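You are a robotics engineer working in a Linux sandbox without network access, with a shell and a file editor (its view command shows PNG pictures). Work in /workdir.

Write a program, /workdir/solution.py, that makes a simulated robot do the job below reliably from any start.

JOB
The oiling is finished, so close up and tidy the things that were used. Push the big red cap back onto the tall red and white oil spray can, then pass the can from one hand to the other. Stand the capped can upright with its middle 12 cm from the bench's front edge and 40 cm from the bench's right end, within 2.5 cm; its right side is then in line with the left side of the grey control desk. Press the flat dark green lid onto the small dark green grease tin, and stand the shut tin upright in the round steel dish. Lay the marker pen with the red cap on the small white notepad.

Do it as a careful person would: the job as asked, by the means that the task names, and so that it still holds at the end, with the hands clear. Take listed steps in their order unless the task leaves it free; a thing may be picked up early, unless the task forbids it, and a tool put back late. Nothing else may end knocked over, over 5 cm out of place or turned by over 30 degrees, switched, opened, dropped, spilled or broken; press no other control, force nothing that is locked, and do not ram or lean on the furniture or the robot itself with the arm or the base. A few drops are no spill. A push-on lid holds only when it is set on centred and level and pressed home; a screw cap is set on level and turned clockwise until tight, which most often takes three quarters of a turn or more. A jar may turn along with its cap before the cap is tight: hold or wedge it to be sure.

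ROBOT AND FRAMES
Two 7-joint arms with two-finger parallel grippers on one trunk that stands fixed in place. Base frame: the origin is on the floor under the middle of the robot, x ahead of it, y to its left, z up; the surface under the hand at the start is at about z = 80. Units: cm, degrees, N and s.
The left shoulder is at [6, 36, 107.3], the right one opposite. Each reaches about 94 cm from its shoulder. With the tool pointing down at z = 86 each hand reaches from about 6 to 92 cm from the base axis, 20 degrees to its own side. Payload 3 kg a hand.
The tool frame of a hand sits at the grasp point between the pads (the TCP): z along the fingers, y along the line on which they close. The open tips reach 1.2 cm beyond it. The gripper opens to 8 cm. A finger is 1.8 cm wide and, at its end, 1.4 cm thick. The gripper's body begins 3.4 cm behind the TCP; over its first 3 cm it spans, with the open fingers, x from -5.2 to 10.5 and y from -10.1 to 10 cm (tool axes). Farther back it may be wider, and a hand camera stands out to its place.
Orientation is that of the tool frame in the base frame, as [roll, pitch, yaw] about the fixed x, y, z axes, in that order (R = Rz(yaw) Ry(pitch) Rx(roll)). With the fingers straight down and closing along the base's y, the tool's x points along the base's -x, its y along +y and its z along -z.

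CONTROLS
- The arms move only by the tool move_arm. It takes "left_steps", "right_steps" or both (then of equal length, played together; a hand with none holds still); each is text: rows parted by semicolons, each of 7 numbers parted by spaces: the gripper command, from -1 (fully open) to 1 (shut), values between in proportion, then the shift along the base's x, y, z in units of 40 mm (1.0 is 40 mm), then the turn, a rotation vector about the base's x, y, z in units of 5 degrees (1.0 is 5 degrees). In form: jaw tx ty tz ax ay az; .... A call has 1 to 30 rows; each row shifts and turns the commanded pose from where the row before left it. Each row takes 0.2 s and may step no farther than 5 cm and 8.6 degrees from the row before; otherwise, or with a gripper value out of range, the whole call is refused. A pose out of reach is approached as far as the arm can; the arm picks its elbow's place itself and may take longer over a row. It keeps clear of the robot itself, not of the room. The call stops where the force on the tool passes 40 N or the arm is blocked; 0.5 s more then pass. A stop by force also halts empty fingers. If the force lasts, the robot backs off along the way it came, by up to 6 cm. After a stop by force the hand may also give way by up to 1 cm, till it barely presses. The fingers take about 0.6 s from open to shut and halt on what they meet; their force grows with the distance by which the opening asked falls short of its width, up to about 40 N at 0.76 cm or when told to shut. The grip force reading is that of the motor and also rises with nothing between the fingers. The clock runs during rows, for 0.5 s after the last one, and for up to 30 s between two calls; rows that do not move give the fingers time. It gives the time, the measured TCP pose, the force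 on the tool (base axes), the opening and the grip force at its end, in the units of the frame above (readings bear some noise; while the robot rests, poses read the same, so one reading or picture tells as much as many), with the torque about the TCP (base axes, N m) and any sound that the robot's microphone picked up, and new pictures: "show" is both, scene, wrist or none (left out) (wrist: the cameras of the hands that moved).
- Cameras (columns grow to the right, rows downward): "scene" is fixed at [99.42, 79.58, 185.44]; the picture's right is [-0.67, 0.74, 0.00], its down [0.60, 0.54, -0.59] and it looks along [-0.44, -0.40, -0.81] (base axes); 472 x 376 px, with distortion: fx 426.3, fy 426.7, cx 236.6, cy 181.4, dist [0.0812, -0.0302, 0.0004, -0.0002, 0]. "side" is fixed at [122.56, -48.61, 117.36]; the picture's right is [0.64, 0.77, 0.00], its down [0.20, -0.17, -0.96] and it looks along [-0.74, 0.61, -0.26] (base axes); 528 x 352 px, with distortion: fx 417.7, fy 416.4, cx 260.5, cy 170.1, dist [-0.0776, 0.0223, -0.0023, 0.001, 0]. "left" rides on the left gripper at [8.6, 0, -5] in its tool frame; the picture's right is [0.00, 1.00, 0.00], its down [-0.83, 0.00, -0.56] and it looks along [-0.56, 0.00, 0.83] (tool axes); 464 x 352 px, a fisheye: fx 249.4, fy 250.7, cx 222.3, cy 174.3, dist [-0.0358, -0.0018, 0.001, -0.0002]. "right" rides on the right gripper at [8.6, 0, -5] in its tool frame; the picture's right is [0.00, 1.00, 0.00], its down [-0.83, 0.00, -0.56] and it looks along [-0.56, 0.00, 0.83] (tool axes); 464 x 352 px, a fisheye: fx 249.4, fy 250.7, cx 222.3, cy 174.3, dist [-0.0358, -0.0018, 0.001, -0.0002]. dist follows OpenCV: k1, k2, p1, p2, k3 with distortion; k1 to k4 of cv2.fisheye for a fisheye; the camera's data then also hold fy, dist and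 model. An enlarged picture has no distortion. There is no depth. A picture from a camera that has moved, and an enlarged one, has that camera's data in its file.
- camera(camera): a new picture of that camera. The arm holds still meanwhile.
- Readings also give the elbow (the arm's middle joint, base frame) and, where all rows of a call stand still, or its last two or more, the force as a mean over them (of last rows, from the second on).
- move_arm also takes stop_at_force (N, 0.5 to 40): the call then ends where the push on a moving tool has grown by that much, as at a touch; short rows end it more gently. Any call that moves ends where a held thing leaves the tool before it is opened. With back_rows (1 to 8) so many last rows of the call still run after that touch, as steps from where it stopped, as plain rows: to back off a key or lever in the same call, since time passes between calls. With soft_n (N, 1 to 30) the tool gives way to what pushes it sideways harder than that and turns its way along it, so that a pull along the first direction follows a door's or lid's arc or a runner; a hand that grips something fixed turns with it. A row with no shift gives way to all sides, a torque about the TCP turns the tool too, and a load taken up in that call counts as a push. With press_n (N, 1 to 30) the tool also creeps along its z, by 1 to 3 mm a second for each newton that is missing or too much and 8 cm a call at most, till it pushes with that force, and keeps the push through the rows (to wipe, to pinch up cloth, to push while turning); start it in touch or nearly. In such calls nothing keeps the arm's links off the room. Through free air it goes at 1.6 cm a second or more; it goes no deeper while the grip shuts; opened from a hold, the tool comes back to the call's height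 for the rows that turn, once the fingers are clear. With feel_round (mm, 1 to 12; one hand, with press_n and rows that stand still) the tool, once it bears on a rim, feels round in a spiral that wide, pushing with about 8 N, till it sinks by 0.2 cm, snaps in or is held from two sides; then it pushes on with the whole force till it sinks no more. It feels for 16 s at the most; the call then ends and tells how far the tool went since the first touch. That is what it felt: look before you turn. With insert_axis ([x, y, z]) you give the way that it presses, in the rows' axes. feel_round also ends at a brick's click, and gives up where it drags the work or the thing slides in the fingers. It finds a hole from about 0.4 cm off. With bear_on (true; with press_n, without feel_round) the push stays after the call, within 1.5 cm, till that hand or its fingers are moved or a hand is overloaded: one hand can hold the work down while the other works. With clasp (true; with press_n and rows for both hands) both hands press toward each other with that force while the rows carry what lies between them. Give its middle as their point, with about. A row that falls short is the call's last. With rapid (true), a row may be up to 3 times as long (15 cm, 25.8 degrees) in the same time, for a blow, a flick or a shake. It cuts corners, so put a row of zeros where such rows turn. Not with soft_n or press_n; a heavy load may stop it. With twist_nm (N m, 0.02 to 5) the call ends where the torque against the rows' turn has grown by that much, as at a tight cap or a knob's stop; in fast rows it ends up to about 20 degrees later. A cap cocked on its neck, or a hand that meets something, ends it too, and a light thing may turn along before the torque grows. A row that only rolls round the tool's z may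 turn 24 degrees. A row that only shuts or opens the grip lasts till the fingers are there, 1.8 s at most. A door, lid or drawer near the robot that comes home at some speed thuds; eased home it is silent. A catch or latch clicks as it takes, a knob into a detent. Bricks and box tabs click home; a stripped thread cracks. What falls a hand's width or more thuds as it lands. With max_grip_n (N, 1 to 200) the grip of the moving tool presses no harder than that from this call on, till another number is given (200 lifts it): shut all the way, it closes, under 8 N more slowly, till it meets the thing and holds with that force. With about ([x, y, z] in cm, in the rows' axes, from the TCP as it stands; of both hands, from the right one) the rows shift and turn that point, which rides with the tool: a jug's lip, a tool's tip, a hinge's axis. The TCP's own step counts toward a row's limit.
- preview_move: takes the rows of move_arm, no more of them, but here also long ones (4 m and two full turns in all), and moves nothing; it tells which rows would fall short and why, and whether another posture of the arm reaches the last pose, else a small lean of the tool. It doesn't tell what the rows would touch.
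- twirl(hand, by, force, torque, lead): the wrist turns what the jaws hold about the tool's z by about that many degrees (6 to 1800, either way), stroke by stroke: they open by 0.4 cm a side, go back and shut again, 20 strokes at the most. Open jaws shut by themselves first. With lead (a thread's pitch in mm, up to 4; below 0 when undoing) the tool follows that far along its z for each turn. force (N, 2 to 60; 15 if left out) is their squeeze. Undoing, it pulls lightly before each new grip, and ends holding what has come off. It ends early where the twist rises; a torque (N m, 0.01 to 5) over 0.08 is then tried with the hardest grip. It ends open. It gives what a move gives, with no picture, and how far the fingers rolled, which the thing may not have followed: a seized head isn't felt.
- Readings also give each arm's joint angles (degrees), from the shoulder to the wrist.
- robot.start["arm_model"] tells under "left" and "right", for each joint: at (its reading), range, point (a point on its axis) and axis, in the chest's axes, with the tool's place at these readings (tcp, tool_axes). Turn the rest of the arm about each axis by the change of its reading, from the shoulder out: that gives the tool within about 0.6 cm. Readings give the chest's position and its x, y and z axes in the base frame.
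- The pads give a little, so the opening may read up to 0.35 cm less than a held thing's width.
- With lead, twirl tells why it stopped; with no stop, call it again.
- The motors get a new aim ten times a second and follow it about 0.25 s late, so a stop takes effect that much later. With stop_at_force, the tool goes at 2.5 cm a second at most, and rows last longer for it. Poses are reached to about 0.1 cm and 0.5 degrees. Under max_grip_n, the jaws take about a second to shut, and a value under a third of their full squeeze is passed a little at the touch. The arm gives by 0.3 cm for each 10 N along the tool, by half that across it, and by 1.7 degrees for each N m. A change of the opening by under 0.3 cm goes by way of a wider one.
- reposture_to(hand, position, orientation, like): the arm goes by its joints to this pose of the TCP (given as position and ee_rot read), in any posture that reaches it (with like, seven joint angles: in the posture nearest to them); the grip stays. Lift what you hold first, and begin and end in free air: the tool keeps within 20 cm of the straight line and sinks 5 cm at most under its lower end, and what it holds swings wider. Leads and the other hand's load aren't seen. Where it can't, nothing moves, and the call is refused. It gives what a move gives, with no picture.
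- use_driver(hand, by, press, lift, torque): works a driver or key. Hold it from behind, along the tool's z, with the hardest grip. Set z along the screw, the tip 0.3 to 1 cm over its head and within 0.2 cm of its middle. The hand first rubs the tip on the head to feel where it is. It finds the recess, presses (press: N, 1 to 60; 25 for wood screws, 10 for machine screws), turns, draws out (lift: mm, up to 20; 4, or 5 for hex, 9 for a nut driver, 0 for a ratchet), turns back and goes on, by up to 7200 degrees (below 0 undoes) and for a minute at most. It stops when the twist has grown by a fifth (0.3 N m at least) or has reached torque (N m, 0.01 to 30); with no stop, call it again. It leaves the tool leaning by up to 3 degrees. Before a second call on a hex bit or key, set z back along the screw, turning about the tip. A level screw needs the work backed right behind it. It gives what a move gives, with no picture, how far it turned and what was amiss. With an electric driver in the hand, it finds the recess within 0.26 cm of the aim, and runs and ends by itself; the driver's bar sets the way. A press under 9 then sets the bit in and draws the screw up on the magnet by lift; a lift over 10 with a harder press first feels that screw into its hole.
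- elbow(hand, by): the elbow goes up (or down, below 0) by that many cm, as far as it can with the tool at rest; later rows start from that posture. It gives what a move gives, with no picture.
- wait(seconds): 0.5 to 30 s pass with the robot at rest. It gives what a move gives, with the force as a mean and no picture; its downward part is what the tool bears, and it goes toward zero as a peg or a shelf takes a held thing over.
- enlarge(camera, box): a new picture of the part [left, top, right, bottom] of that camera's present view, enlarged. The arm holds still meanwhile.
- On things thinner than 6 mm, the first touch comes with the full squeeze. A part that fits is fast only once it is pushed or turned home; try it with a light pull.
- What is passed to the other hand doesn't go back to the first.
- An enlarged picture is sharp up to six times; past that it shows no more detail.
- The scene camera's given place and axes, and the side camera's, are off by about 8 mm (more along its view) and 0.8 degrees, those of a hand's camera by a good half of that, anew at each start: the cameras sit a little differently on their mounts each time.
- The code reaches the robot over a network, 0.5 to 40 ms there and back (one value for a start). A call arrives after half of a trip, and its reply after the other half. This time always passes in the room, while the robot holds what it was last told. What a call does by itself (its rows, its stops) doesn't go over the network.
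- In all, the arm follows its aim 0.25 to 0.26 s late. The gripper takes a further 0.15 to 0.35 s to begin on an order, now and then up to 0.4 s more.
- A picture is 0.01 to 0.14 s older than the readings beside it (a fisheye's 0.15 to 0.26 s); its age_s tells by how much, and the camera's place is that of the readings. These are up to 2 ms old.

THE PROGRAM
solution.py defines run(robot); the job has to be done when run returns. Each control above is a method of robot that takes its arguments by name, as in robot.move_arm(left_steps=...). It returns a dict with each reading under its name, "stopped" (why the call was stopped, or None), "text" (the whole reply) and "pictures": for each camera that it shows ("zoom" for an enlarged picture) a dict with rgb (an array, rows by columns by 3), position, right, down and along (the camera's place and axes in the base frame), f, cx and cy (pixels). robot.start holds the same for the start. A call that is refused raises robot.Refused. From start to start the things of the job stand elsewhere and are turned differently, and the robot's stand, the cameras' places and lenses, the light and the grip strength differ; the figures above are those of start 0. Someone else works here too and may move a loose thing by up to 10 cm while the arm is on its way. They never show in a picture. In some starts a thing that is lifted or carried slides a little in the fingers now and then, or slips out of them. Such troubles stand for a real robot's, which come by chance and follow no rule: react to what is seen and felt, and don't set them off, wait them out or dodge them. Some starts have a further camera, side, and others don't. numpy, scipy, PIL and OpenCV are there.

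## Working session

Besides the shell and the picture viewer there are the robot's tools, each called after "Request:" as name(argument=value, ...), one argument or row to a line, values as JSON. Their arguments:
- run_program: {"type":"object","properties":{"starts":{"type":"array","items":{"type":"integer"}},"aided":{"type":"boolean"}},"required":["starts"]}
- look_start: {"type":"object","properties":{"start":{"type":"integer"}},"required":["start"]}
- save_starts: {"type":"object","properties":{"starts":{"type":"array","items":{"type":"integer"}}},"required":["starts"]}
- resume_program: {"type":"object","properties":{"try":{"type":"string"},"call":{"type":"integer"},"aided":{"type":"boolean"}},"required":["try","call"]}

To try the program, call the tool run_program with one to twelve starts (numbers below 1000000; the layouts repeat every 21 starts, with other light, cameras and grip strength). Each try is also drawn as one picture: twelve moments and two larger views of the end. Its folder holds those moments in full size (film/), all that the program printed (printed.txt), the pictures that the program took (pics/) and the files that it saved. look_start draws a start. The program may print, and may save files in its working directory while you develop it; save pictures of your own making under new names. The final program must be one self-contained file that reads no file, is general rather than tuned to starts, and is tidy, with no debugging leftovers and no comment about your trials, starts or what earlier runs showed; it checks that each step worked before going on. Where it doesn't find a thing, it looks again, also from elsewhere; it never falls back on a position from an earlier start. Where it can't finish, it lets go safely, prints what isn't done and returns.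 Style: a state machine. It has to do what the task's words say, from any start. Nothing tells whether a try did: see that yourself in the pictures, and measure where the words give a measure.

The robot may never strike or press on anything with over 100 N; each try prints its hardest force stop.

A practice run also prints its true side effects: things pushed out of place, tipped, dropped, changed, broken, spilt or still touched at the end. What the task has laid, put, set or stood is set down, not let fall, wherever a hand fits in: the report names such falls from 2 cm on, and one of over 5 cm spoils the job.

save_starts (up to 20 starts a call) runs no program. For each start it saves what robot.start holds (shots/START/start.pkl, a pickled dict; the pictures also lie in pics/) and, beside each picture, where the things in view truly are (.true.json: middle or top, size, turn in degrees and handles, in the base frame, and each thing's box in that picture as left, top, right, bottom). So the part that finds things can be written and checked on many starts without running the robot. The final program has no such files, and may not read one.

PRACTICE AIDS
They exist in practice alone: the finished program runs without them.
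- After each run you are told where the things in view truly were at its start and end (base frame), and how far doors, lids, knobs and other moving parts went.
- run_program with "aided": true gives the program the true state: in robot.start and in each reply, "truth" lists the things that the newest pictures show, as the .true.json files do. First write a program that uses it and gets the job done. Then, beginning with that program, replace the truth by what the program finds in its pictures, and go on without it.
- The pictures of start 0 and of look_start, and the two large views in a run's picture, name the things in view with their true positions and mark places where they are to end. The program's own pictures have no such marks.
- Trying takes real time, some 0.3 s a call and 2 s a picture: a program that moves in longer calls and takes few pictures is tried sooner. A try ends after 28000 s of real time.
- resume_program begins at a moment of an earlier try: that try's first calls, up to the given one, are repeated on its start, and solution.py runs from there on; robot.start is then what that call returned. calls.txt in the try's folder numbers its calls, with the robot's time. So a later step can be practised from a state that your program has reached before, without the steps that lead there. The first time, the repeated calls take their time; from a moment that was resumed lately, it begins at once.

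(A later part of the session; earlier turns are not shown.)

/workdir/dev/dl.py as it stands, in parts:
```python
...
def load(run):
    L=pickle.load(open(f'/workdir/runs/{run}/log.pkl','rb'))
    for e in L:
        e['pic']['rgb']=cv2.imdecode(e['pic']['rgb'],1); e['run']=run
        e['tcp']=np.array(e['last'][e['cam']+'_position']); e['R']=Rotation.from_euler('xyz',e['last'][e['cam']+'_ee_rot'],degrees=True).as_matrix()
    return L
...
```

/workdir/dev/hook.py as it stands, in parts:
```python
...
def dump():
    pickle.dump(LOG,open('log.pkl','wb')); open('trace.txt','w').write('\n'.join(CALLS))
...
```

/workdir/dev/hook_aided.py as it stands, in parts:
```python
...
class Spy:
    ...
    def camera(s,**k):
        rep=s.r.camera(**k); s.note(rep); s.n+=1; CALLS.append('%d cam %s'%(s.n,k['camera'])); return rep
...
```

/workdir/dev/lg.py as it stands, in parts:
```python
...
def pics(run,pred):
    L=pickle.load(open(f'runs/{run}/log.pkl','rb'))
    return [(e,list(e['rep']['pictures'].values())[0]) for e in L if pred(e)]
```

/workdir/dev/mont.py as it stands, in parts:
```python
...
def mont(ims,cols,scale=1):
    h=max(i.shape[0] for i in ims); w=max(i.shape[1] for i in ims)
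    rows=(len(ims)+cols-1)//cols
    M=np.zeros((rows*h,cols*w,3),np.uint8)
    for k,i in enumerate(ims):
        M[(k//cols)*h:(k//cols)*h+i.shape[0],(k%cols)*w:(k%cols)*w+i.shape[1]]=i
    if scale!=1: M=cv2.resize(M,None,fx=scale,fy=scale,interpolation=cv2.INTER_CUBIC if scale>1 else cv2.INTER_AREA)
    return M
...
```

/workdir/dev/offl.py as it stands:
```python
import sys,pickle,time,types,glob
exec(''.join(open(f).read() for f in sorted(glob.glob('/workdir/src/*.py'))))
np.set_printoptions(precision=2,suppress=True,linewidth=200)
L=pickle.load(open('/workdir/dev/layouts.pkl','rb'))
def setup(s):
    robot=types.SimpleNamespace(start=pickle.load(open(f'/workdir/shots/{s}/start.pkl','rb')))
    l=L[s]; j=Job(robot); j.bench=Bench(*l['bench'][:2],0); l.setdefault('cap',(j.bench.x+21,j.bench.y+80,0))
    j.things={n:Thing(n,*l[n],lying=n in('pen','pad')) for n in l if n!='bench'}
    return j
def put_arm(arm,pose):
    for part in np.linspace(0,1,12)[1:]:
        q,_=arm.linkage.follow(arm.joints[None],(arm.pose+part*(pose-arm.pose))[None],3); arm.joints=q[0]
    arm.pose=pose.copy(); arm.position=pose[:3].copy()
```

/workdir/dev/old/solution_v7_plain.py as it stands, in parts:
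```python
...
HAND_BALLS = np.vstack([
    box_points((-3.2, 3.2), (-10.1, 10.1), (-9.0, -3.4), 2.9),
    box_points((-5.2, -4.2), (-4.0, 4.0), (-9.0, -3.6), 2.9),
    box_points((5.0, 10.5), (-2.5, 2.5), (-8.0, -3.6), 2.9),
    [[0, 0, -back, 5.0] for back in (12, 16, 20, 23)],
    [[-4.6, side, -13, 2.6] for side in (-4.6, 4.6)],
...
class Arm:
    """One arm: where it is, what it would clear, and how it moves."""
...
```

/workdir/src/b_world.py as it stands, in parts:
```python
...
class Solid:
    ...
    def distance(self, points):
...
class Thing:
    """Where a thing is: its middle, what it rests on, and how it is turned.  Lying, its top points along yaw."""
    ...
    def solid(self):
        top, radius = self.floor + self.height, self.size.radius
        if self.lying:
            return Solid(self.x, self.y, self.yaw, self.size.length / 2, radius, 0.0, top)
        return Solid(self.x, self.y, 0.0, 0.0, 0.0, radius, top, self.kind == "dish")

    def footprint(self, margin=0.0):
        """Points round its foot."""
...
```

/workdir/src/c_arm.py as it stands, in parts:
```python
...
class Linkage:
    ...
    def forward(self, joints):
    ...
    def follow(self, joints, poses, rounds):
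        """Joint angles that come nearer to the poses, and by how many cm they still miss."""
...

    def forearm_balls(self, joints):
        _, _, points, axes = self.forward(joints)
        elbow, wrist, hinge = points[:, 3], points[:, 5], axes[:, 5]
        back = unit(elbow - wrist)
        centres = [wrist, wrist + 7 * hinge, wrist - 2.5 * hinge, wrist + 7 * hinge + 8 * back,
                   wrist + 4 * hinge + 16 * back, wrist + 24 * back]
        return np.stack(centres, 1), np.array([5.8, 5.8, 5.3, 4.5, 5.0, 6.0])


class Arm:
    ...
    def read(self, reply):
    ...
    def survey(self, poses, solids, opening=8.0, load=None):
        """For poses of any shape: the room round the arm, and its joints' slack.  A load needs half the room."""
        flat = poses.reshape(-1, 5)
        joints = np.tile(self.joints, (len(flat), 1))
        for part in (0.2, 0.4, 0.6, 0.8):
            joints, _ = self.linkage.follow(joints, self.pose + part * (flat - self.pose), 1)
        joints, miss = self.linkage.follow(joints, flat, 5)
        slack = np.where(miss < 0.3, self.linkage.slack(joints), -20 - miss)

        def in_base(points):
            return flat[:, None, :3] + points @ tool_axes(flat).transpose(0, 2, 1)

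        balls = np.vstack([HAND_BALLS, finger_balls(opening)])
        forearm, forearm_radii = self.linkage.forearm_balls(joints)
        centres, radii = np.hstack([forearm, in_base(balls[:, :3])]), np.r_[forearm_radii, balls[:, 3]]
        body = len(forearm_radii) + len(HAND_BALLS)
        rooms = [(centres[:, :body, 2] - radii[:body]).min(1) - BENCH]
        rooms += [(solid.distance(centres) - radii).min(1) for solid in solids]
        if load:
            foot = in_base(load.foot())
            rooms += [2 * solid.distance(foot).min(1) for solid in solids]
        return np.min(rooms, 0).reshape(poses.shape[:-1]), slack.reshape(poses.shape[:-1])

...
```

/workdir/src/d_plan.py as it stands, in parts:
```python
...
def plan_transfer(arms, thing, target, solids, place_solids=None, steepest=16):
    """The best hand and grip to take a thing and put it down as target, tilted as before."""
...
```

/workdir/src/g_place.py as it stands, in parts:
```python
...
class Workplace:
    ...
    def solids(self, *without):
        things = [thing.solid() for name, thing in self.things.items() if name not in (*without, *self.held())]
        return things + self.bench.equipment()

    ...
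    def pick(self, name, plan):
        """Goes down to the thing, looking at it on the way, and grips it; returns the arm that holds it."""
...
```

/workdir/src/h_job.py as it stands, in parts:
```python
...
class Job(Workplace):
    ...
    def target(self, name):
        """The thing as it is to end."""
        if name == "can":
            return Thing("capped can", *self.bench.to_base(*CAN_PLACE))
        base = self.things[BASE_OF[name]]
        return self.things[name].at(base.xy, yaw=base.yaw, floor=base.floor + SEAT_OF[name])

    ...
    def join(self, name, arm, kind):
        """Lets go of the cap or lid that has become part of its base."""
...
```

```bash
cd /workdir && for f in runs/0{1[5-9],2,3}*/trace.txt; do n=$(grep -n -m1 "hardest press" $f | cut -d: -f1); if [ -n "$n" ]; then echo "== $f $(grep -o "hardest press[^}]*" $f | tail -1)"; sed -n "$((n-1)),${n}p" $f | cut -c1-330; fi; done; ls runs/*/trace.txt | wc -l
```

```text
== runs/024_start11/trace.txt hardest press of base, trunk or arm so far': '43 N'
166 t357.6 cap_can/pick/feel/_move_arm l n14 {'stop_at_force': 5.0} -> [83.35, 12.26, 82.75] [-179.9, 8.6, 164.7] w8.00 F[0.8, 0.3, 0.4] T[-0.01, -0.01, -0.03] j[-5, 71, 42, 55, -46, 58, 18]  {'the left wrist leant on something, up to 21 N': '', 'heard': 'snap'}
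167 t358.4 cap_can/pick/settle/_move_arm l n1  -> [83.34, 12.34, 82.71] [179.9, 8.6, 164.9] w8.00 F[-0.7, 0.1, -0.1] T[-0.02, 0.0, 0.0] j[-4, 71, 42, 55, -46, 58, 18]  {'the left wrist leant on something, up to 34 N': '', 'hardest press of base, trunk or arm so far': '33 N'}
== runs/032_start108/trace.txt hardest press of base, trunk or arm so far': '41 N'
126 t209.6 shut_tin/pick/feel l n7 {'stop_at_force': 5.0} -> [66.75, -6.16, 81.95] [-179.8, -0.3, -120.0] w6.88 F[0.1, 0.6, -0.3] T[-0.02, 0.0, 0.0] j[27, 53, 11, 76, -11, 52, 100]  {'the left forearm leant on something, up to 18 N': ''}
127 t210.3 shut_tin/pick/settle l n1  -> [66.72, -6.19, 81.97] [-179.5, -0.4, -119.9] w6.88 F[-0.4, -0.3, 0.0] T[0.0, -0.01, -0.01] j[27, 52, 11, 77, -11, 51, 100]  {'the left forearm leant on something, up to 31 N': '', 'hardest press of base, trunk or arm so far': '31 N'}
121
```

```bash
cd /workdir && grep -l "leant" runs/*/trace.txt; sed -n '/^3[6-9] /p;/^4[0-4] /p' runs/032_start108/trace.txt | cut -c1-200; awk '$1>=112 && $1<=134' runs/032_start108/trace.txt | sed -E 's/ T\[[^]]*\]//' | cut -c1-300
```

```text
runs/024_start11/trace.txt
runs/028_start16/trace.txt
runs/032_start108/trace.txt
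36 pic right make_room/pick/look_again
36   seen lid [0.03 0.04] missing []
37 t70.3 make_room/pick/feel r n7 {'stop_at_force': 5.0} -> [67.09, -12.02, 81.39] [-179.9, 7.8, -120.2] w6.91 F[-0.1, 0.7, 0.2] T[-0.01, -0.03, -0.01] j[19, 37, 2, 107, 7, 30, -45]  
38 t71.9 make_room/pick/close/set_opening r n1  -> [67.09, -12.03, 81.39] [-179.9, 7.8, -120.2] w4.55 F[-0.15, 0.17, 0.31] T[0.0, 0.01, 0.0] j[19, 37, 2, 107, 7, 30, -46]  
38   route lid 1.1s (67 -12 h0.0) (67 -12 h0.0) (67 -12 h1.3) (67 -6 h1.3) (67 -6 h1.3)
39 t75.2 make_room/put/travel/move r n8  -> [66.53, -6.1, 82.81] [-179.9, 7.7, -120.2] w4.55 F[0.2, -0.1, -0.4] T[0.04, 0.03, 0.01] j[24, 38, 2, 103, 6, 32, -39]  
40 t77.2 make_room/put/set_down/lower/feel r n10 {'stop_at_force': 3.0} -> [66.55, -6.03, 81.37] [-179.9, 7.8, -120.2] w4.55 F[0.1, 0.6, 0.9] T[0.0, -0.01, -0.03] j[24, 40, 2, 103, 6, 31, -39] stopped
41 t78.1 make_room/put/set_down/lower/let_go/set_opening r n1  -> [66.54, -6.03, 81.36] [-179.9, 7.8, -120.2] w5.96 F[-0.04, 0.12, 0.23] T[0.0, -0.01, -0.01] j[24, 40, 2, 103, 6, 31, -39]  
42 t79.2 make_room/put/set_down/rise/move r n3  -> [66.53, -5.99, 86.51] [-179.9, 7.8, -120.2] w5.96 F[0.3, 0.2, 0.1] T[0.0, -0.04, 0.01] j[24, 34, 2, 104, 5, 36, -38]  
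43 t79.9 make_room/put/set_down/rise/look_again r n1  -> [66.54, -5.99, 86.52] [-179.9, 7.8, -120.2] w5.96 F[-0.01, -0.13, 0.2] T[0.03, -0.03, 0.0] j[24, 34, 2, 104, 5, 36, -38]  
44 pic right make_room/put/set_down/rise/look_again
44   seen lid [0.09 0.01] missing []
112 t186.1 stand_can/look_again r n1  -> [55.72, -25.35, 102.23] [-119.2, -90.0, 29.2] w8.00 F[0.16, 0.03, -0.16] j[-5, 16, -8, 128, 81, 99, 35]  
113 pic right stand_can/look_again
113   seen can [-0.09  0.09] missing []
114 t191.2 shut_tin/pick/travel/park/move r n21  -> [42.1, -46.08, 109.98] [179.7, 0.1, -179.7] w8.00 F[-0.6, -0.3, -0.5] j[0, -33, -14, 146, -8, 67, -9]  
115 t195.1 shut_tin/pick/travel/move l n17  -> [66.38, -5.89, 101.09] [179.8, 0.3, -119.8] w6.88 F[0.3, 1.2, 0.8] j[25, 39, 14, 72, -9, 71, 100]  
116 t195.8 shut_tin/pick/travel/descend/move l n1  -> [66.43, -5.87, 101.2] [179.9, 0.3, -120.1] w6.88 F[0.4, -0.4, -0.5] j[25, 38, 14, 72, -9, 71, 99]  
117 t201.2 shut_tin/pick/travel/descend/feel l n24 {'stop_at_force': 5.0} -> [66.58, -5.82, 89.4] [179.9, 0.3, -120.1] w6.88 F[-0.1, 0.6, 0.4] j[26, 45, 12, 78, -10, 58, 100]  
118 t202.7 shut_tin/pick/travel/descend/feel l n5 {'stop_at_force': 5.0} -> [66.5, -5.8, 86.99] [179.9, 0.3, -120.1] w6.88 F[-0.2, 0.5, -0.6] j[26, 47, 12, 78, -11, 56, 100]  
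119 t203.4 shut_tin/pick/look_again l n1  -> [66.51, -5.79, 87.0] [179.9, 0.3, -120.1] w6.88 F[-0.19, -0.24, -0.2] j[26, 47, 12, 78, -11, 56, 100]  
120 pic left shut_tin/pick/look_again
120   seen lid [ 0.07 -0.04] missing []
121 t204.3 shut_tin/pick/descend/move l n1  -> [66.6, -5.86, 87.03] [179.9, 0.3, -120.1] w6.88 F[-0.7, 0.5, 0.3] j[26, 47, 12, 78, -11, 56, 100]  
122 t206.2 shut_tin/pick/descend/feel l n7 {'stop_at_force': 5.0} -> [66.44, -5.87, 83.47] [179.9, 0.3, -120.1] w6.88 F[0.1, -0.2, -0.9] j[27, 50, 11, 78, -11, 53, 100]  
123 t206.9 shut_tin/pick/look_again l n1  -> [66.45, -5.86, 83.49] [179.9, 0.3, -120.1] w6.88 F[-0.24, 0.32, -0.1] j[26, 50, 11, 78, -11, 53, 100]  
124 pic left shut_tin/pick/look_again
124   seen lid [ 0.09 -0.04] missing []
125 t207.7 shut_tin/pick/settle l n1  -> [66.56, -5.93, 83.62] [179.7, -0.2, -120.1] w6.88 F[0.2, -0.3, -0.9] j[26, 51, 11, 78, -11, 53, 100]  
126 t209.6 shut_tin/pick/feel l n7 {'stop_at_force': 5.0} -> [66.75, -6.16, 81.95] [-179.8, -0.3, -120.0] w6.88 F[0.1, 0.6, -0.3] j[27, 53, 11, 76, -11, 52, 100]  {'the left forearm leant on something, up to 18 N': ''}
127 t210.3 shut_tin/pick/settle l n1  -> [66.72, -6.19, 81.97] [-179.5, -0.4, -119.9] w6.88 F[-0.4, -0.3, 0.0] j[27, 52, 11, 77, -11, 51, 100]  {'the left forearm leant on something, up to 31 N': '', 'hardest press of base, trunk or arm so far': '31 N'}
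128 t211.3 shut_tin/pick/settle l n1  -> [66.89, -6.24, 82.04] [-179.3, -0.4, -119.8] w6.88 F[0.2, 0.2, -0.1] j[27, 52, 11, 77, -11, 51, 100] stopped in row 1 (left hand): the arm was blocked (forearm on something outside) {'the left forearm leant on something, up to 41 N': '', 'hardest press of bas
129 t212.0 shut_tin/pick/settle l n1  -> [66.84, -6.16, 82.01] [-179.3, -0.3, -119.8] w6.88 F[0.6, 0.4, -0.1] j[27, 52, 11, 77, -11, 51, 100]  {'the left forearm leant on something, up to 18 N': '', 'hardest press of base, trunk or arm so far': '41 N'}
130 t212.7 shut_tin/pick/settle l n1  -> [66.85, -6.16, 81.99] [-179.6, -0.1, -119.9] w6.88 F[0.0, 1.0, 0.1] j[27, 53, 10, 76, -11, 51, 100]  {'the left forearm leant on something, up to 34 N': '', 'hardest press of base, trunk or arm so far': '41 N'}
131 t214.3 shut_tin/pick/close/set_opening l n1  -> [66.79, -6.11, 81.96] [-179.6, -0.1, -119.8] w4.45 F[-0.06, 0.21, 0.31] j[27, 53, 10, 77, -11, 51, 100]  {'the left forearm leant on something, up to 34 N': '', 'hardest press of base, trunk or arm so far': '41 N'}
131   route lid 1.3s (67 -6 h0.0) (67 -6 h0.0) (67 -6 h1.7) (67 -6 h1.7) (67 -6 h4.7) (66 -6 h4.7) (66 -6 h13.7) (66 -5 h13.7) (66 -5 h15.2) (63 -1 h15.2) (63 -1 h13.7) (63 -0 h13.7) (63 -0 h6.3)
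132 t220.9 shut_tin/bring/travel/move l n24  -> [64.83, -3.07, 97.18] [-179.9, -0.1, -143.3] w4.45 F[0.3, -0.2, 1.2] j[22, 34, 15, 86, -10, 62, 76]  {'the left forearm leant on something, up to 28 N': '', 'hardest press of base, trunk or arm so far': '41 N'}
133 t222.8 shut_tin/bring/travel/move l n7  -> [63.11, -0.24, 95.66] [179.9, -0.1, -165.0] w4.45 F[0.0, -0.3, 0.3] j[17, 30, 18, 95, -11, 57, 54]  {'hardest press of base, trunk or arm so far': '41 N'}
134 t223.6 shut_tin/bring/travel/descend/move l n1  -> [63.11, -0.23, 95.54] [179.9, -0.1, -165.0] w4.45 F[0.1, -1.1, 0.0] j[17, 30, 18, 95, -11, 57, 54]  {'hardest press of base, trunk or arm so far': '41 N'}
```

```bash
cd /workdir && grep -n "leant" runs/028_start16/trace.txt | sed -E 's/ T\[[^]]*\]//' | cut -c1-280 | head; grep -n "leant" runs/024_start11/trace.txt | sed -E 's/ T\[[^]]*\]//' | cut -c1-280 | head -5; cat > /tmp/q2.py <<'EOF'
exec(open('/workdir/dev/offl.py').read())
j=setup(3); a=j.left
pose=np.array([66.55,-5.95,82.4,60.0,0.0])
q=np.radians([[27,52,11,77,-11,51,100.]])
q,miss=a.linkage.follow(q,pose[None],6); print(np.degrees(q),miss)
tcp,tool,P,A=a.linkage.forward(q); print(P[0],A[0])
C,R=a.linkage.forearm_balls(q)
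can=Thing('capped can',55.8,-10.0)
print('room',can.solid().distance(C[0])-R)
w,h,e=P[0,5],A[0,5],P[0,3]; back=-A[0,4] if (e-w)@A[0,4]<0 else A[0,4]; n=np.cross(h,back)
rim=can.footprint()+17.6*UP
loc=(rim-w)@np.array([h,back,n]).T
for l in loc: print(l, 'radial %.2f'%np.hypot(l[1],l[2]))
EOF
python3 /tmp/q2.py
```

```text
507:457 t839.4 stow_tin/bring/travel/move/_move_arm l n18  -> [73.98, 11.41, 87.2] [144.5, -19.7, 155.6] w0.01 F[0.1, 0.12, 0.0] j[27, 61, 3, 54, -36, 89, 7]  {'the left forearm leant on something, up to 12 N': ''}
508:458 t840.1 draw_back/draw_back/halt/_move_arm l n1  -> [73.98, 11.41, 87.2] [144.5, -19.7, 155.6] w0.01 F[0.07, 0.11, -0.11] j[27, 61, 3, 54, -36, 89, 7]  {'the left forearm leant on something, up to 12 N': ''}
509:459 t841.6 draw_back/draw_back/set_opening/_move_arm l n1  -> [73.91, 11.41, 87.17] [144.5, -19.6, 155.1] w1.20 F[0.12, -0.26, -0.1] j[27, 60, 3, 55, -37, 88, 7]  {'the left forearm leant on something, up to 12 N': ''}
510:460 t843.5 draw_back/draw_back/withdraw/move/_move_arm l n11  -> [73.84, 11.4, 87.12] [179.9, -23.4, 141.4] w1.20 F[-0.6, 0.0, 0.2] j[19, 77, 13, 22, -19, 105, -15]  {'left hand out of reach, approached as far as the arm can': 'row 7 (row 7: the arm is stretched; short by 1.3
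183:166 t357.6 cap_can/pick/feel/_move_arm l n14 {'stop_at_force': 5.0} -> [83.35, 12.26, 82.75] [-179.9, 8.6, 164.7] w8.00 F[0.8, 0.3, 0.4] j[-5, 71, 42, 55, -46, 58, 18]  {'the left wrist leant on something, up to 21 N': '', 'heard': 'snap'}
184:167 t358.4 cap_can/pick/settle/_move_arm l n1  -> [83.34, 12.34, 82.71] [179.9, 8.6, 164.9] w8.00 F[-0.7, 0.1, -0.1] j[-4, 71, 42, 55, -46, 58, 18]  {'the left wrist leant on something, up to 34 N': '', 'hardest press of base, trunk or arm so far': '33 N'}
185:168 t359.3 cap_can/pick/settle/_move_arm l n1  -> [83.43, 12.38, 82.81] [179.8, 8.8, 165.2] w8.00 F[0.7, -0.1, -0.5] j[-4, 71, 41, 56, -46, 58, 19] stopped in row 1 (left hand): the arm was blocked (hand on something outside) {'the left wrist leant on something, up to 43 N': 
186:169 t360.0 cap_can/pick/settle/_move_arm l n1  -> [83.41, 12.36, 82.78] [-179.9, 8.6, 165.3] w8.00 F[0.0, -0.1, -0.3] j[-4, 71, 41, 55, -46, 58, 18]  {'the left wrist leant on something, up to 19 N': '', 'hardest press of base, trunk or arm so far': '43 N'}
187:170 t360.7 cap_can/pick/settle/_move_arm l n1  -> [83.42, 12.36, 82.74] [-180.0, 8.3, 164.8] w8.00 F[-0.1, -0.9, 0.4] j[-4, 71, 41, 54, -46, 59, 18]  {'the left wrist leant on something, up to 31 N': '', 'hardest press of base, trunk or arm so far': '43 N'}
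[[ 26.65  51.7   10.83  77.6  -10.82  51.71 100.17]] [0.]
[[  6.    35.98 107.31]
 [  6.    35.98 107.31]
 [ 28.17  24.85 126.9 ]
 [ 31.96  21.22 120.54]
 [ 59.83  -0.27 103.1 ]
 [ 59.83  -0.27 103.1 ]
 [ 66.55  -5.95  92.4 ]] [[ 0.    0.   -1.  ]
 [ 0.45  0.89  0.  ]
 [-0.7   0.35 -0.62]
 [ 0.54  0.83 -0.15]
 [-0.6   0.51  0.62]
 [ 0.64  0.76  0.  ]
 [-0.    0.    1.  ]]
room [ 3.28  9.27  2.05 14.2  17.6  22.1 ]
[-7.9  -7.89 -0.77] radial 7.93
[-7.32 -7.39 -1.17] radial 7.49
[-6.93 -6.79 -1.64] radial 6.99
[-6.74 -6.13 -2.16] radial 6.50
[-6.78 -5.46 -2.7 ] radial 6.09
[-7.04 -4.81 -3.21] radial 5.78
[-7.51 -4.24 -3.66] radial 5.60
[-8.15 -3.79 -4.02] radial 5.52
[-8.91 -3.48 -4.26] radial 5.50
[-9.75 -3.33 -4.37] radial 5.50
[-10.61  -3.37  -4.35] radial 5.50
[-11.43  -3.57  -4.19] radial 5.50
[-12.16  -3.94  -3.9 ] radial 5.54
[-12.74  -4.44  -3.51] radial 5.65
[-13.14  -5.04  -3.03] radial 5.88
[-13.32  -5.7   -2.51] radial 6.23
[-13.28  -6.37  -1.98] radial 6.67
[-13.02  -7.02  -1.47] radial 7.17
[-12.55  -7.59  -1.02] radial 7.65
[-11.92  -8.04  -0.66] radial 8.07
[-11.15  -8.35  -0.41] radial 8.36
[-10.31  -8.5   -0.3 ] radial 8.50
[-9.45 -8.46 -0.32] radial 8.47
[-8.63 -8.26 -0.49] radial 8.27
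```

```bash
cd /workdir && cat > /tmp/q3.py <<'EOF'
exec(open('/workdir/dev/offl.py').read())
st=pickle.load(open('/workdir/shots/0/start.pkl','rb'))
for h in ('left','right'):
    m=st['arm_model'][h]; print(h,m['at']); print(np.array(m['axis'])); print(m['range'])
print(st['pictures'].keys())
EOF
python3 /tmp/q3.py; ls runs/032_start108/film; python3 -c "
import cv2
a=cv2.imread('/workdir/runs/032_start108/film/08_2'+[f for f in __import__('os').listdir('/workdir/runs/032_start108/film') if f.startswith('08_')][0][4:]); print(a.shape)"
```

```text
left [5.91, -21.83, 7.5, 131.54, 2.96, 70.14, 11.87]
[[ 0.    0.   -1.  ]
 [ 0.1   0.99  0.  ]
 [ 0.37 -0.04 -0.93]
 [ 0.22  0.97  0.05]
 [-0.92  0.19  0.34]
 [ 0.21  0.98 -0.  ]
 [ 0.    0.    1.  ]]
[[-164.0, 164.0], [-99.0, 99.0], [-164.0, 164.0], [6.0, 174.0], [-164.0, 164.0], [-33.0, 179.0], [-209.0, 119.0]]
right [13.89, 8.04, 5.24, 101.32, -0.77, 70.67, 19.33]
[[ 0.    0.    1.  ]
 [-0.24  0.97  0.  ]
 [ 0.14  0.03  0.99]
 [-0.33  0.94  0.01]
 [ 0.89  0.31 -0.33]
 [-0.33  0.94  0.  ]
 [ 0.    0.   -1.  ]]
[[-164.0, 164.0], [-99.0, 99.0], [-164.0, 164.0], [6.0, 174.0], [-164.0, 164.0], [-33.0, 179.0], [-209.0, 119.0]]
dict_keys(['scene', 'right', 'left', 'side'])
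00_0s.png
01_22s.png
02_52s.png
03_75s.png
04_98s.png
05_117s.png
06_138s.png
07_168s.png
08_203s.png
09_256s.png
10_303s.png
11_345s.png
(400, 640, 3)
```

View /workdir/runs/032_start108/film.png

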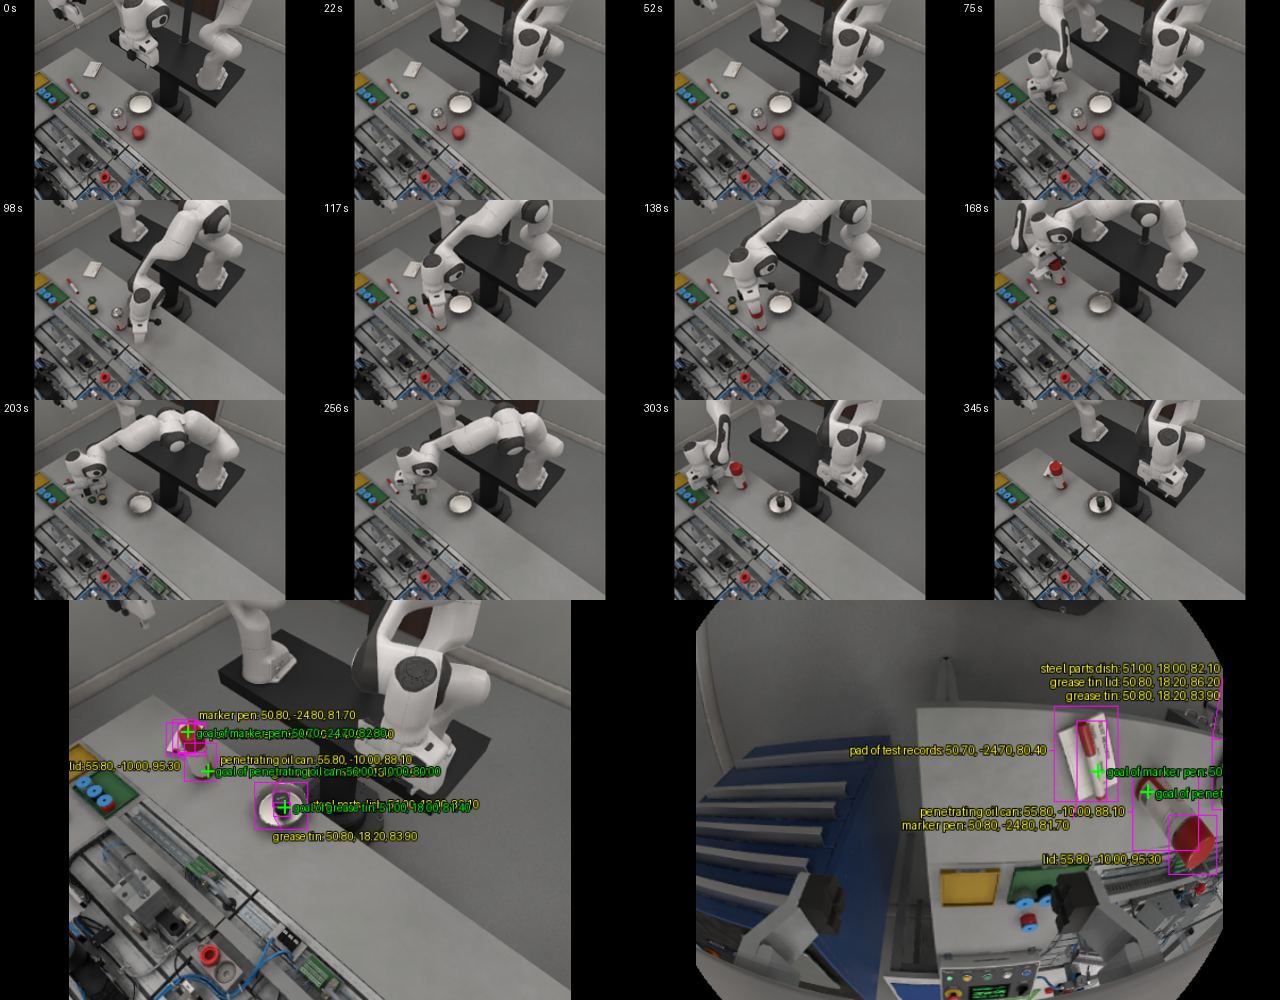

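```bash
cd /workdir && cat > /tmp/e14.py <<'EOF'
def sub(f,a,b):
    p='/workdir/src/'+f; s=open(p).read(); assert s.count(a)==1,(f,a,s.count(a)); open(p,'w').write(s.replace(a,b))
sub('c_arm.py','''    def forearm_balls(self, joints):
        _, _, points, axes = self.forward(joints)
        elbow, wrist, hinge = points[:, 3], points[:, 5], axes[:, 5]
''','''    def forearm_balls(self, joints, outward):
        """The forearm passes the wrist's hinge on the arm's inner side."""
        _, _, points, axes = self.forward(joints)
        elbow, wrist, hinge = points[:, 3], points[:, 5], -outward * axes[:, 5]
''')
sub('c_arm.py','self.linkage.forearm_balls(joints)','self.linkage.forearm_balls(joints, self.outward)')
EOF
python3 /tmp/e14.py; cat > solution.py <<'EOF'
import pickle, numpy as np
def run(robot):
    out=[robot.start]
    def go(h,p,r):
        robot.reposture_to(hand=h,position=p,orientation=r)
    def snap():
        rep=robot.wait(seconds=0.5); pics={}
        for c in ("scene","side"):
            if c in robot.start["pictures"]:
                pics[c]=robot.camera(camera=c)["pictures"][c]
        out.append((dict(rep),pics))
    go("right",[42,-46,110],[180,0,180])
    go("left",[66,10,103],[180,0,180]); snap()
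    go("left",[66,10,103],[180,0,-120]); snap()
    go("left",[42,46,110],[180,0,180])
    go("right",[66,0,103],[180,0,180]); snap()
    go("right",[66,0,103],[180,0,120]); snap()
    pickle.dump(out,open("arm.pkl","wb"))
EOF
```

```text
(no output)
```

Request:
run_program(
  starts=[0],
  aided=true,
)

```text
start 0: the program ran to its end; ended at 17 s after 18 calls; force stops 0; side effects: none; picture: runs/033_start0/film.png
truly, at the start (base frame, cm): penetrating oil can middle [66.2, 23.0, 88.1], turned -90.0 degrees; front of the bench top [58.2, 35.0, 80.0], turned -90.0 degrees; grease tin middle [68.1, 5.5, 82.5], turned 39.0 degrees; parts dish top [52.3, 11.7, 81.4], turned -176.0 degrees; marker pen middle [68.0, -21.0, 80.9], turned -90.0 degrees; pad of test records middle [55.6, -15.9, 80.4], turned 87.0 degrees; grease tin lid middle [67.0, -7.0, 80.5], turned -90.0 degrees; end cap middle [81.7, -15.6, 82.9], turned -90.0 degrees; end cap middle [81.5, -20.6, 82.9], turned -50.0 degrees; steel parts dish middle [52.3, 11.7, 82.1], turned -176.0 degrees; end cap middle [81.7, -25.6, 82.9], turned -10.0 degrees; finished cylinder middle [81.7, -15.6, 81.5], turned -90.0 degrees; tray of finished cylinders middle [79.2, -20.5, 80.6], turned -90.0 degrees; finished cylinder middle [81.5, -20.6, 81.5], turned -50.0 degrees; lid middle [65.0, 35.0, 82.3], turned -90.0 degrees; finished cylinder middle [81.7, -25.6, 81.5], turned -10.0 degrees
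truly, at the end (base frame, cm): penetrating oil can middle [66.2, 23.0, 88.1], turned -90.0 degrees; front of the bench top [58.2, 35.0, 80.0], turned -90.0 degrees; grease tin middle [68.1, 5.5, 82.5], turned 39.0 degrees; parts dish top [52.3, 11.7, 81.4], turned -176.0 degrees; marker pen middle [68.0, -21.0, 80.9], turned -90.0 degrees; pad of test records middle [55.6, -15.9, 80.4], turned 87.0 degrees; grease tin lid middle [67.0, -7.0, 80.5], turned -90.0 degrees; steel parts dish middle [52.3, 11.7, 82.1], turned -176.0 degrees; end cap middle [81.7, -15.6, 82.9], turned -90.0 degrees; finished cylinder middle [81.7, -15.6, 81.5], turned -90.0 degrees; end cap middle [81.5, -20.6, 82.9], turned -50.0 degrees; tray of finished cylinders middle [79.2, -20.5, 80.6], turned -90.0 degrees; finished cylinder middle [81.5, -20.6, 81.5], turned -50.0 degrees; upper coils middle [92.0, 21.4, 92.9], slid to 0.0 (shut 0.0, open 0.8); coil spring middle [92.0, 21.4, 92.1], turned -90.0 degrees; end cap middle [81.7, -25.6, 82.9], turned -10.0 degrees
truly, parts that move: upper coils slides from 0 (shut) to 8 (open) mm: 0 at the start, 0 to 0 on the way, 0 at the end; spring feeder slide slides from 0 (shut) to 66 (open) mm: 0 at the start, 0 to 0 on the way, 0 at the end
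```

```bash
cd /workdir && cp dev/old/solution_v7_plain.py solution.py && cat > dev/armfit.py <<'EOF'
exec(open('/workdir/dev/offl.py').read())
sys.path.insert(0,'/workdir/dev'); from mont import mont
out=pickle.load(open('/workdir/runs/033_start0/arm.pkl','rb')); robot=types.SimpleNamespace(start=out[0]); ims=[]
for (rep,pics),side in zip(out[1:],('left','left','right','right')):
    a=Arm(robot,side); a.read(rep)
    C,R=a.linkage.forearm_balls(a.joints[None],a.outward); C=C[0]
    H=HAND_BALLS[HAND_BALLS[:,3]>0]; C=np.vstack([C,a.position+H[:,:3]@a.axes.T]); R=np.r_[R,H[:,3]]
    for c,p in pics.items():
        A=np.column_stack([p['right'],p['down'],p['along']]); S=3
        im=cv2.resize(p['rgb'][...,::-1],None,fx=S,fy=S,interpolation=cv2.INTER_CUBIC); loc=(C-p['position'])@A
        px,_=cv2.projectPoints(loc,np.zeros(3),np.zeros(3),np.array([[p['f'],0,p['cx']],[0,p.get('fy',p['f']),p['cy']],[0,0,1.]]),np.array(p['dist'],float)); px=(px[:,0]+.5)*S
        m=np.zeros(im.shape[:2],np.uint8)
        for q,l,r in zip(px,loc,R): cv2.circle(m,tuple(q.astype(int)),int(S*p['f']*r/l[2]),255,-1)
        cv2.drawContours(im,cv2.findContours(m,cv2.RETR_LIST,cv2.CHAIN_APPROX_NONE)[0],-1,(0,0,255),1)
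        x,y=px[0].astype(int); im=cv2.copyMakeBorder(im,300,300,300,300,0); ims.append(im[y+300-260:y+300+200,x+300-190:x+300+190])
cv2.imwrite('/workdir/dev/a.png',mont(ims[::2]+ims[1::2],4))
EOF
python3 dev/armfit.py
```

```text
(no output)
```

View /workdir/dev/a.png

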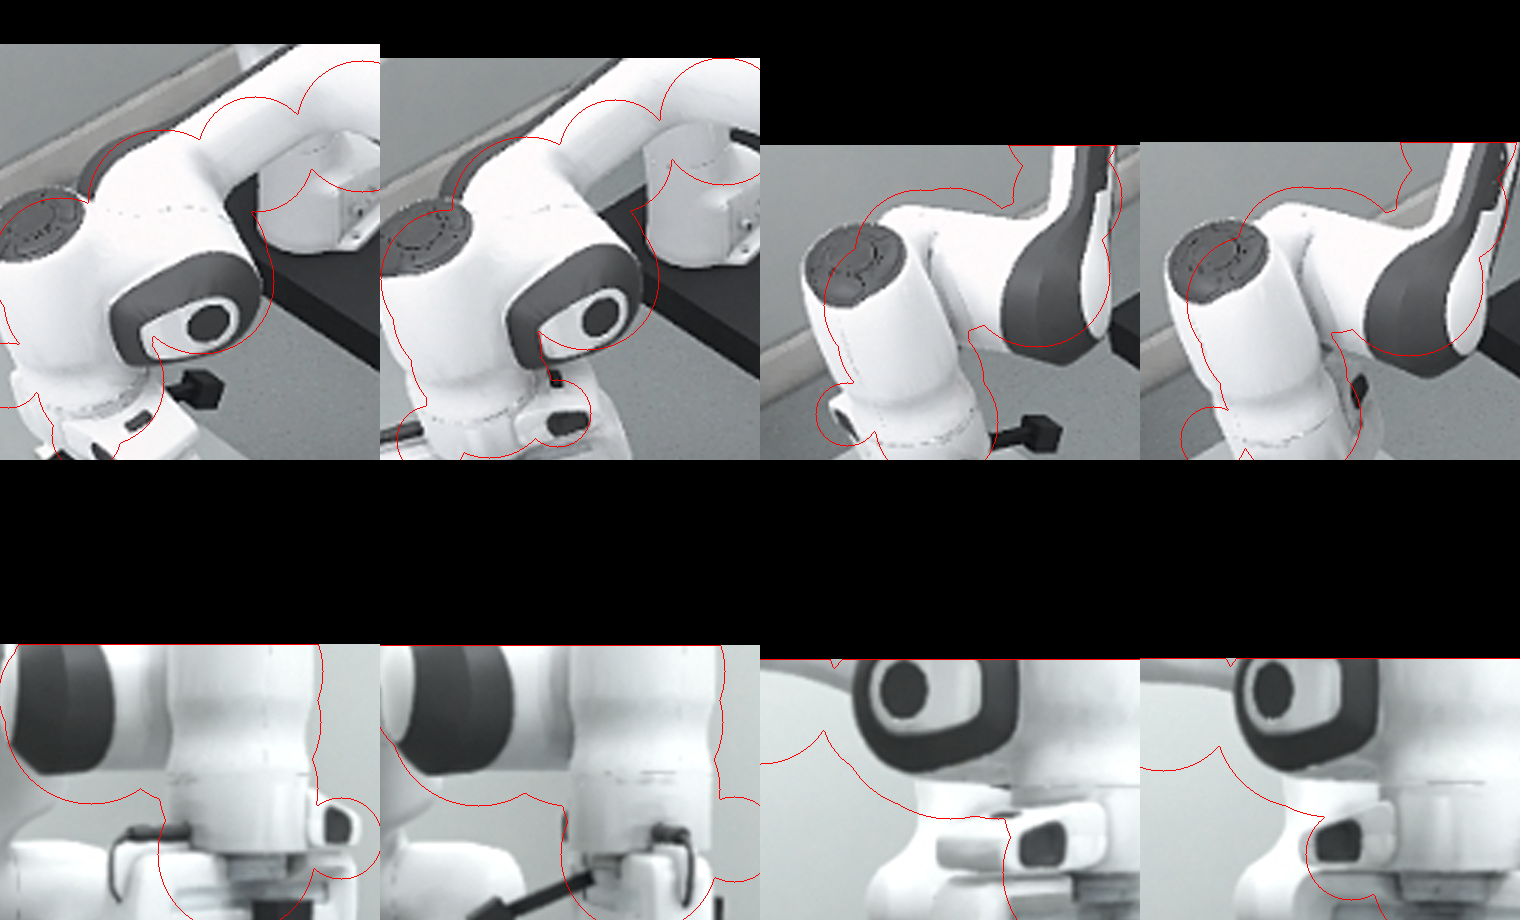

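```bash
cd /workdir && cat > /tmp/e15.py <<'EOF'
def sub(f,a,b):
    p='/workdir/src/'+f; s=open(p).read(); assert s.count(a)==1,(f,a,s.count(a)); open(p,'w').write(s.replace(a,b))
sub('c_arm.py','''        centres = [wrist, wrist + 7 * hinge, wrist - 2.5 * hinge, wrist + 7 * hinge + 8 * back,
                   wrist + 4 * hinge + 16 * back, wrist + 24 * back]
        return np.stack(centres, 1), np.array([5.8, 5.8, 5.3, 4.5, 5.0, 6.0])
''','''        balls = np.array([[-2, 0, 5.4], [1.5, 0, 5.4], [5.5, 0, 5.6], [9, 0, 5.7], [9, 7, 4.5], [7, 15, 5], [1, 24, 6.5]])
        return wrist[:, None] + balls[:, :2] @ np.stack([hinge, back], 1), balls[:, 2]
''')
EOF
python3 /tmp/e15.py; cat > /tmp/q1.py <<'EOF'
exec(open('/workdir/dev/offl.py').read())
from multiprocessing import Pool
def f(s):
    j=setup(s)
    for a in j.arms: put_arm(a,a.home)
    can=j.target('can'); lid=j.things['lid']; tin=j.things['tin']
    sol=lambda *w:j.solids('can','cap',*w)+[can.solid()]
    out='%2d F%d R%d tin-can %.0f tin-lid %.0f |'%(s,j.bench.x,j.bench.y,tin.gap(can.xy),tin.gap(lid.xy))
    for st in (8,16,26):
        t=plan_transfer(j.arms,lid,j.target('lid'),sol('lid'),sol('lid','tin'),st)
        out+='  %d: %s %.2f yaw %d p %d op %.1f off %.1f |'%(st,t.arm.side[0],t.rating,t.pick[3],t.pick[4],t.opening,lid.gap(t.pick))
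    t=plan_transfer(j.arms,tin,j.target('tin'),sol('tin','lid'),sol('lid','tin','dish'),16)
    return out+' tin %s %.2f p %d'%(t.arm.side[0],t.rating,t.pick[4])
print('\n'.join(Pool(2).map(f,range(21))))
EOF
python3 /tmp/q1.py
```

```text
 0 F44 R-45 tin-can 16 tin-lid 13 |  8: r 0.15 yaw 165 p -8 op 6.9 off 0.0 |  16: r 0.15 yaw 165 p -8 op 6.9 off 0.0 |  26: r 0.15 yaw 165 p -8 op 6.9 off 0.0 | tin r 1.19 p 0
 1 F54 R-50 tin-can 10 tin-lid 8 |  8: r 0.09 yaw 165 p -8 op 6.9 off 0.0 |  16: r 0.09 yaw 165 p -8 op 6.9 off 0.0 |  26: r 0.09 yaw 165 p -8 op 6.9 off 0.0 | tin r 0.63 p -8
 2 F49 R-40 tin-can 14 tin-lid 8 |  8: l 0.03 yaw -45 p 8 op 6.9 off 0.0 |  16: l 0.03 yaw -45 p 8 op 6.9 off 0.0 |  26: l 0.03 yaw -45 p 8 op 6.9 off 0.0 | tin l 0.62 p 8
 3 F44 R-50 tin-can 18 tin-lid 13 |  8: r 0.19 yaw 165 p -8 op 6.9 off 0.0 |  16: r 0.19 yaw 165 p -8 op 6.9 off 0.0 |  26: r 0.19 yaw 165 p -8 op 6.9 off 0.0 | tin l 1.08 p 0
 4 F44 R-50 tin-can 14 tin-lid 7 |  8: r 0.05 yaw -45 p 8 op 6.9 off 0.0 |  16: r 0.05 yaw -45 p 8 op 6.9 off 0.0 |  26: r 0.05 yaw -45 p 8 op 6.9 off 0.0 | tin r 0.69 p 0
 5 F49 R-45 tin-can 17 tin-lid 10 |  8: r 0.01 yaw 135 p -8 op 6.9 off 0.0 |  16: r 0.02 yaw 30 p 16 op 6.9 off 0.0 |  26: r 0.02 yaw 30 p 16 op 6.9 off 0.0 | tin r 0.88 p 0
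 6 F44 R-40 tin-can 15 tin-lid 14 |  8: l 0.18 yaw -180 p -8 op 6.9 off 0.0 |  16: l 0.18 yaw -180 p -8 op 6.9 off 0.0 |  26: l 0.18 yaw -180 p -8 op 6.9 off 0.0 | tin l 1.29 p 0
 7 F49 R-45 tin-can 17 tin-lid 12 |  8: r 0.03 yaw 135 p -8 op 6.9 off 0.0 |  16: r 0.03 yaw 135 p -8 op 6.9 off 0.0 |  26: r 0.03 yaw 135 p -8 op 6.9 off 0.0 | tin r 0.68 p -8
 8 F44 R-45 tin-can 15 tin-lid 10 |  8: r 0.03 yaw 150 p -8 op 6.9 off 0.0 |  16: r 0.09 yaw 45 p 16 op 6.9 off 0.0 |  26: r 0.09 yaw 45 p 16 op 6.9 off 0.0 | tin r 1.08 p 0
 9 F49 R-45 tin-can 18 tin-lid 12 |  8: r 0.03 yaw 150 p -8 op 6.9 off 0.0 |  16: r 0.04 yaw 30 p 16 op 6.9 off 0.0 |  26: r 0.04 yaw 30 p 16 op 6.9 off 0.0 | tin l 0.92 p 0
10 F49 R-40 tin-can 12 tin-lid 6 |  8: r -0.04 yaw 150 p -8 op 6.9 off 0.0 |  16: r -0.04 yaw 150 p -8 op 6.9 off 0.0 |  26: r -0.04 yaw 150 p -8 op 6.9 off 0.0 | tin l 0.94 p 8
11 F54 R-45 tin-can 17 tin-lid 10 |  8: l -4.65 yaw -45 p -8 op 5.7 off 0.5 |  16: r -0.30 yaw -60 p 16 op 6.9 off 0.0 |  26: r -0.30 yaw -60 p 16 op 6.9 off 0.0 | tin l -1.75 p 16
12 F49 R-40 tin-can 8 tin-lid 20 |  8: r -0.22 yaw 135 p -8 op 6.9 off 0.0 |  16: r -0.22 yaw 135 p -8 op 6.9 off 0.0 |  26: r -0.22 yaw 135 p -8 op 6.9 off 0.0 | tin l 0.68 p -16
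13 F44 R-50 tin-can 9 tin-lid 16 |  8: l -0.10 yaw -165 p -8 op 6.9 off 0.0 |  16: r -0.02 yaw 30 p 16 op 6.9 off 0.0 |  26: r -0.02 yaw 30 p 16 op 6.9 off 0.0 | tin l 0.73 p 0
14 F44 R-40 tin-can 9 tin-lid 8 |  8: l 0.08 yaw -180 p -8 op 6.9 off 0.0 |  16: l 0.08 yaw -180 p -8 op 6.9 off 0.0 |  26: l 0.08 yaw -180 p -8 op 6.9 off 0.0 | tin l 0.86 p -8
15 F49 R-45 tin-can 21 tin-lid 19 |  8: l -0.35 yaw 30 p 8 op 6.9 off 0.0 |  16: r 0.09 yaw 30 p 16 op 6.9 off 0.0 |  26: r 0.09 yaw 30 p 16 op 6.9 off 0.0 | tin l 1.10 p 0
16 F54 R-45 tin-can 19 tin-lid 18 |  8: l -4.38 yaw -45 p -8 op 5.7 off 0.5 |  16: r -0.01 yaw -60 p 16 op 6.9 off 0.0 |  26: r -0.01 yaw -60 p 16 op 6.9 off 0.0 | tin l 1.31 p 0
17 F49 R-45 tin-can 17 tin-lid 11 |  8: r 0.00 yaw 135 p -8 op 6.9 off 0.0 |  16: r 0.03 yaw 30 p 16 op 6.9 off 0.0 |  26: r 0.03 yaw 30 p 16 op 6.9 off 0.0 | tin r 0.80 p 0
18 F54 R-40 tin-can 16 tin-lid 12 |  8: l -2.40 yaw -45 p 0 op 5.7 off 0.5 |  16: l -2.40 yaw -45 p 0 op 5.7 off 0.5 |  26: l -2.40 yaw -45 p 0 op 5.7 off 0.5 | tin l 0.44 p 0
19 F44 R-50 tin-can 10 tin-lid 18 |  8: r -0.05 yaw 165 p -8 op 6.9 off 0.0 |  16: r 0.00 yaw 30 p 16 op 6.9 off 0.0 |  26: r 0.00 yaw 30 p 16 op 6.9 off 0.0 | tin l 1.09 p -8
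20 F49 R-40 tin-can 21 tin-lid 18 |  8: l 0.17 yaw -195 p -8 op 6.9 off 0.0 |  16: l 0.17 yaw -195 p -8 op 6.9 off 0.0 |  26: l 0.17 yaw -195 p -8 op 6.9 off 0.0 | tin l 1.08 p 0
```

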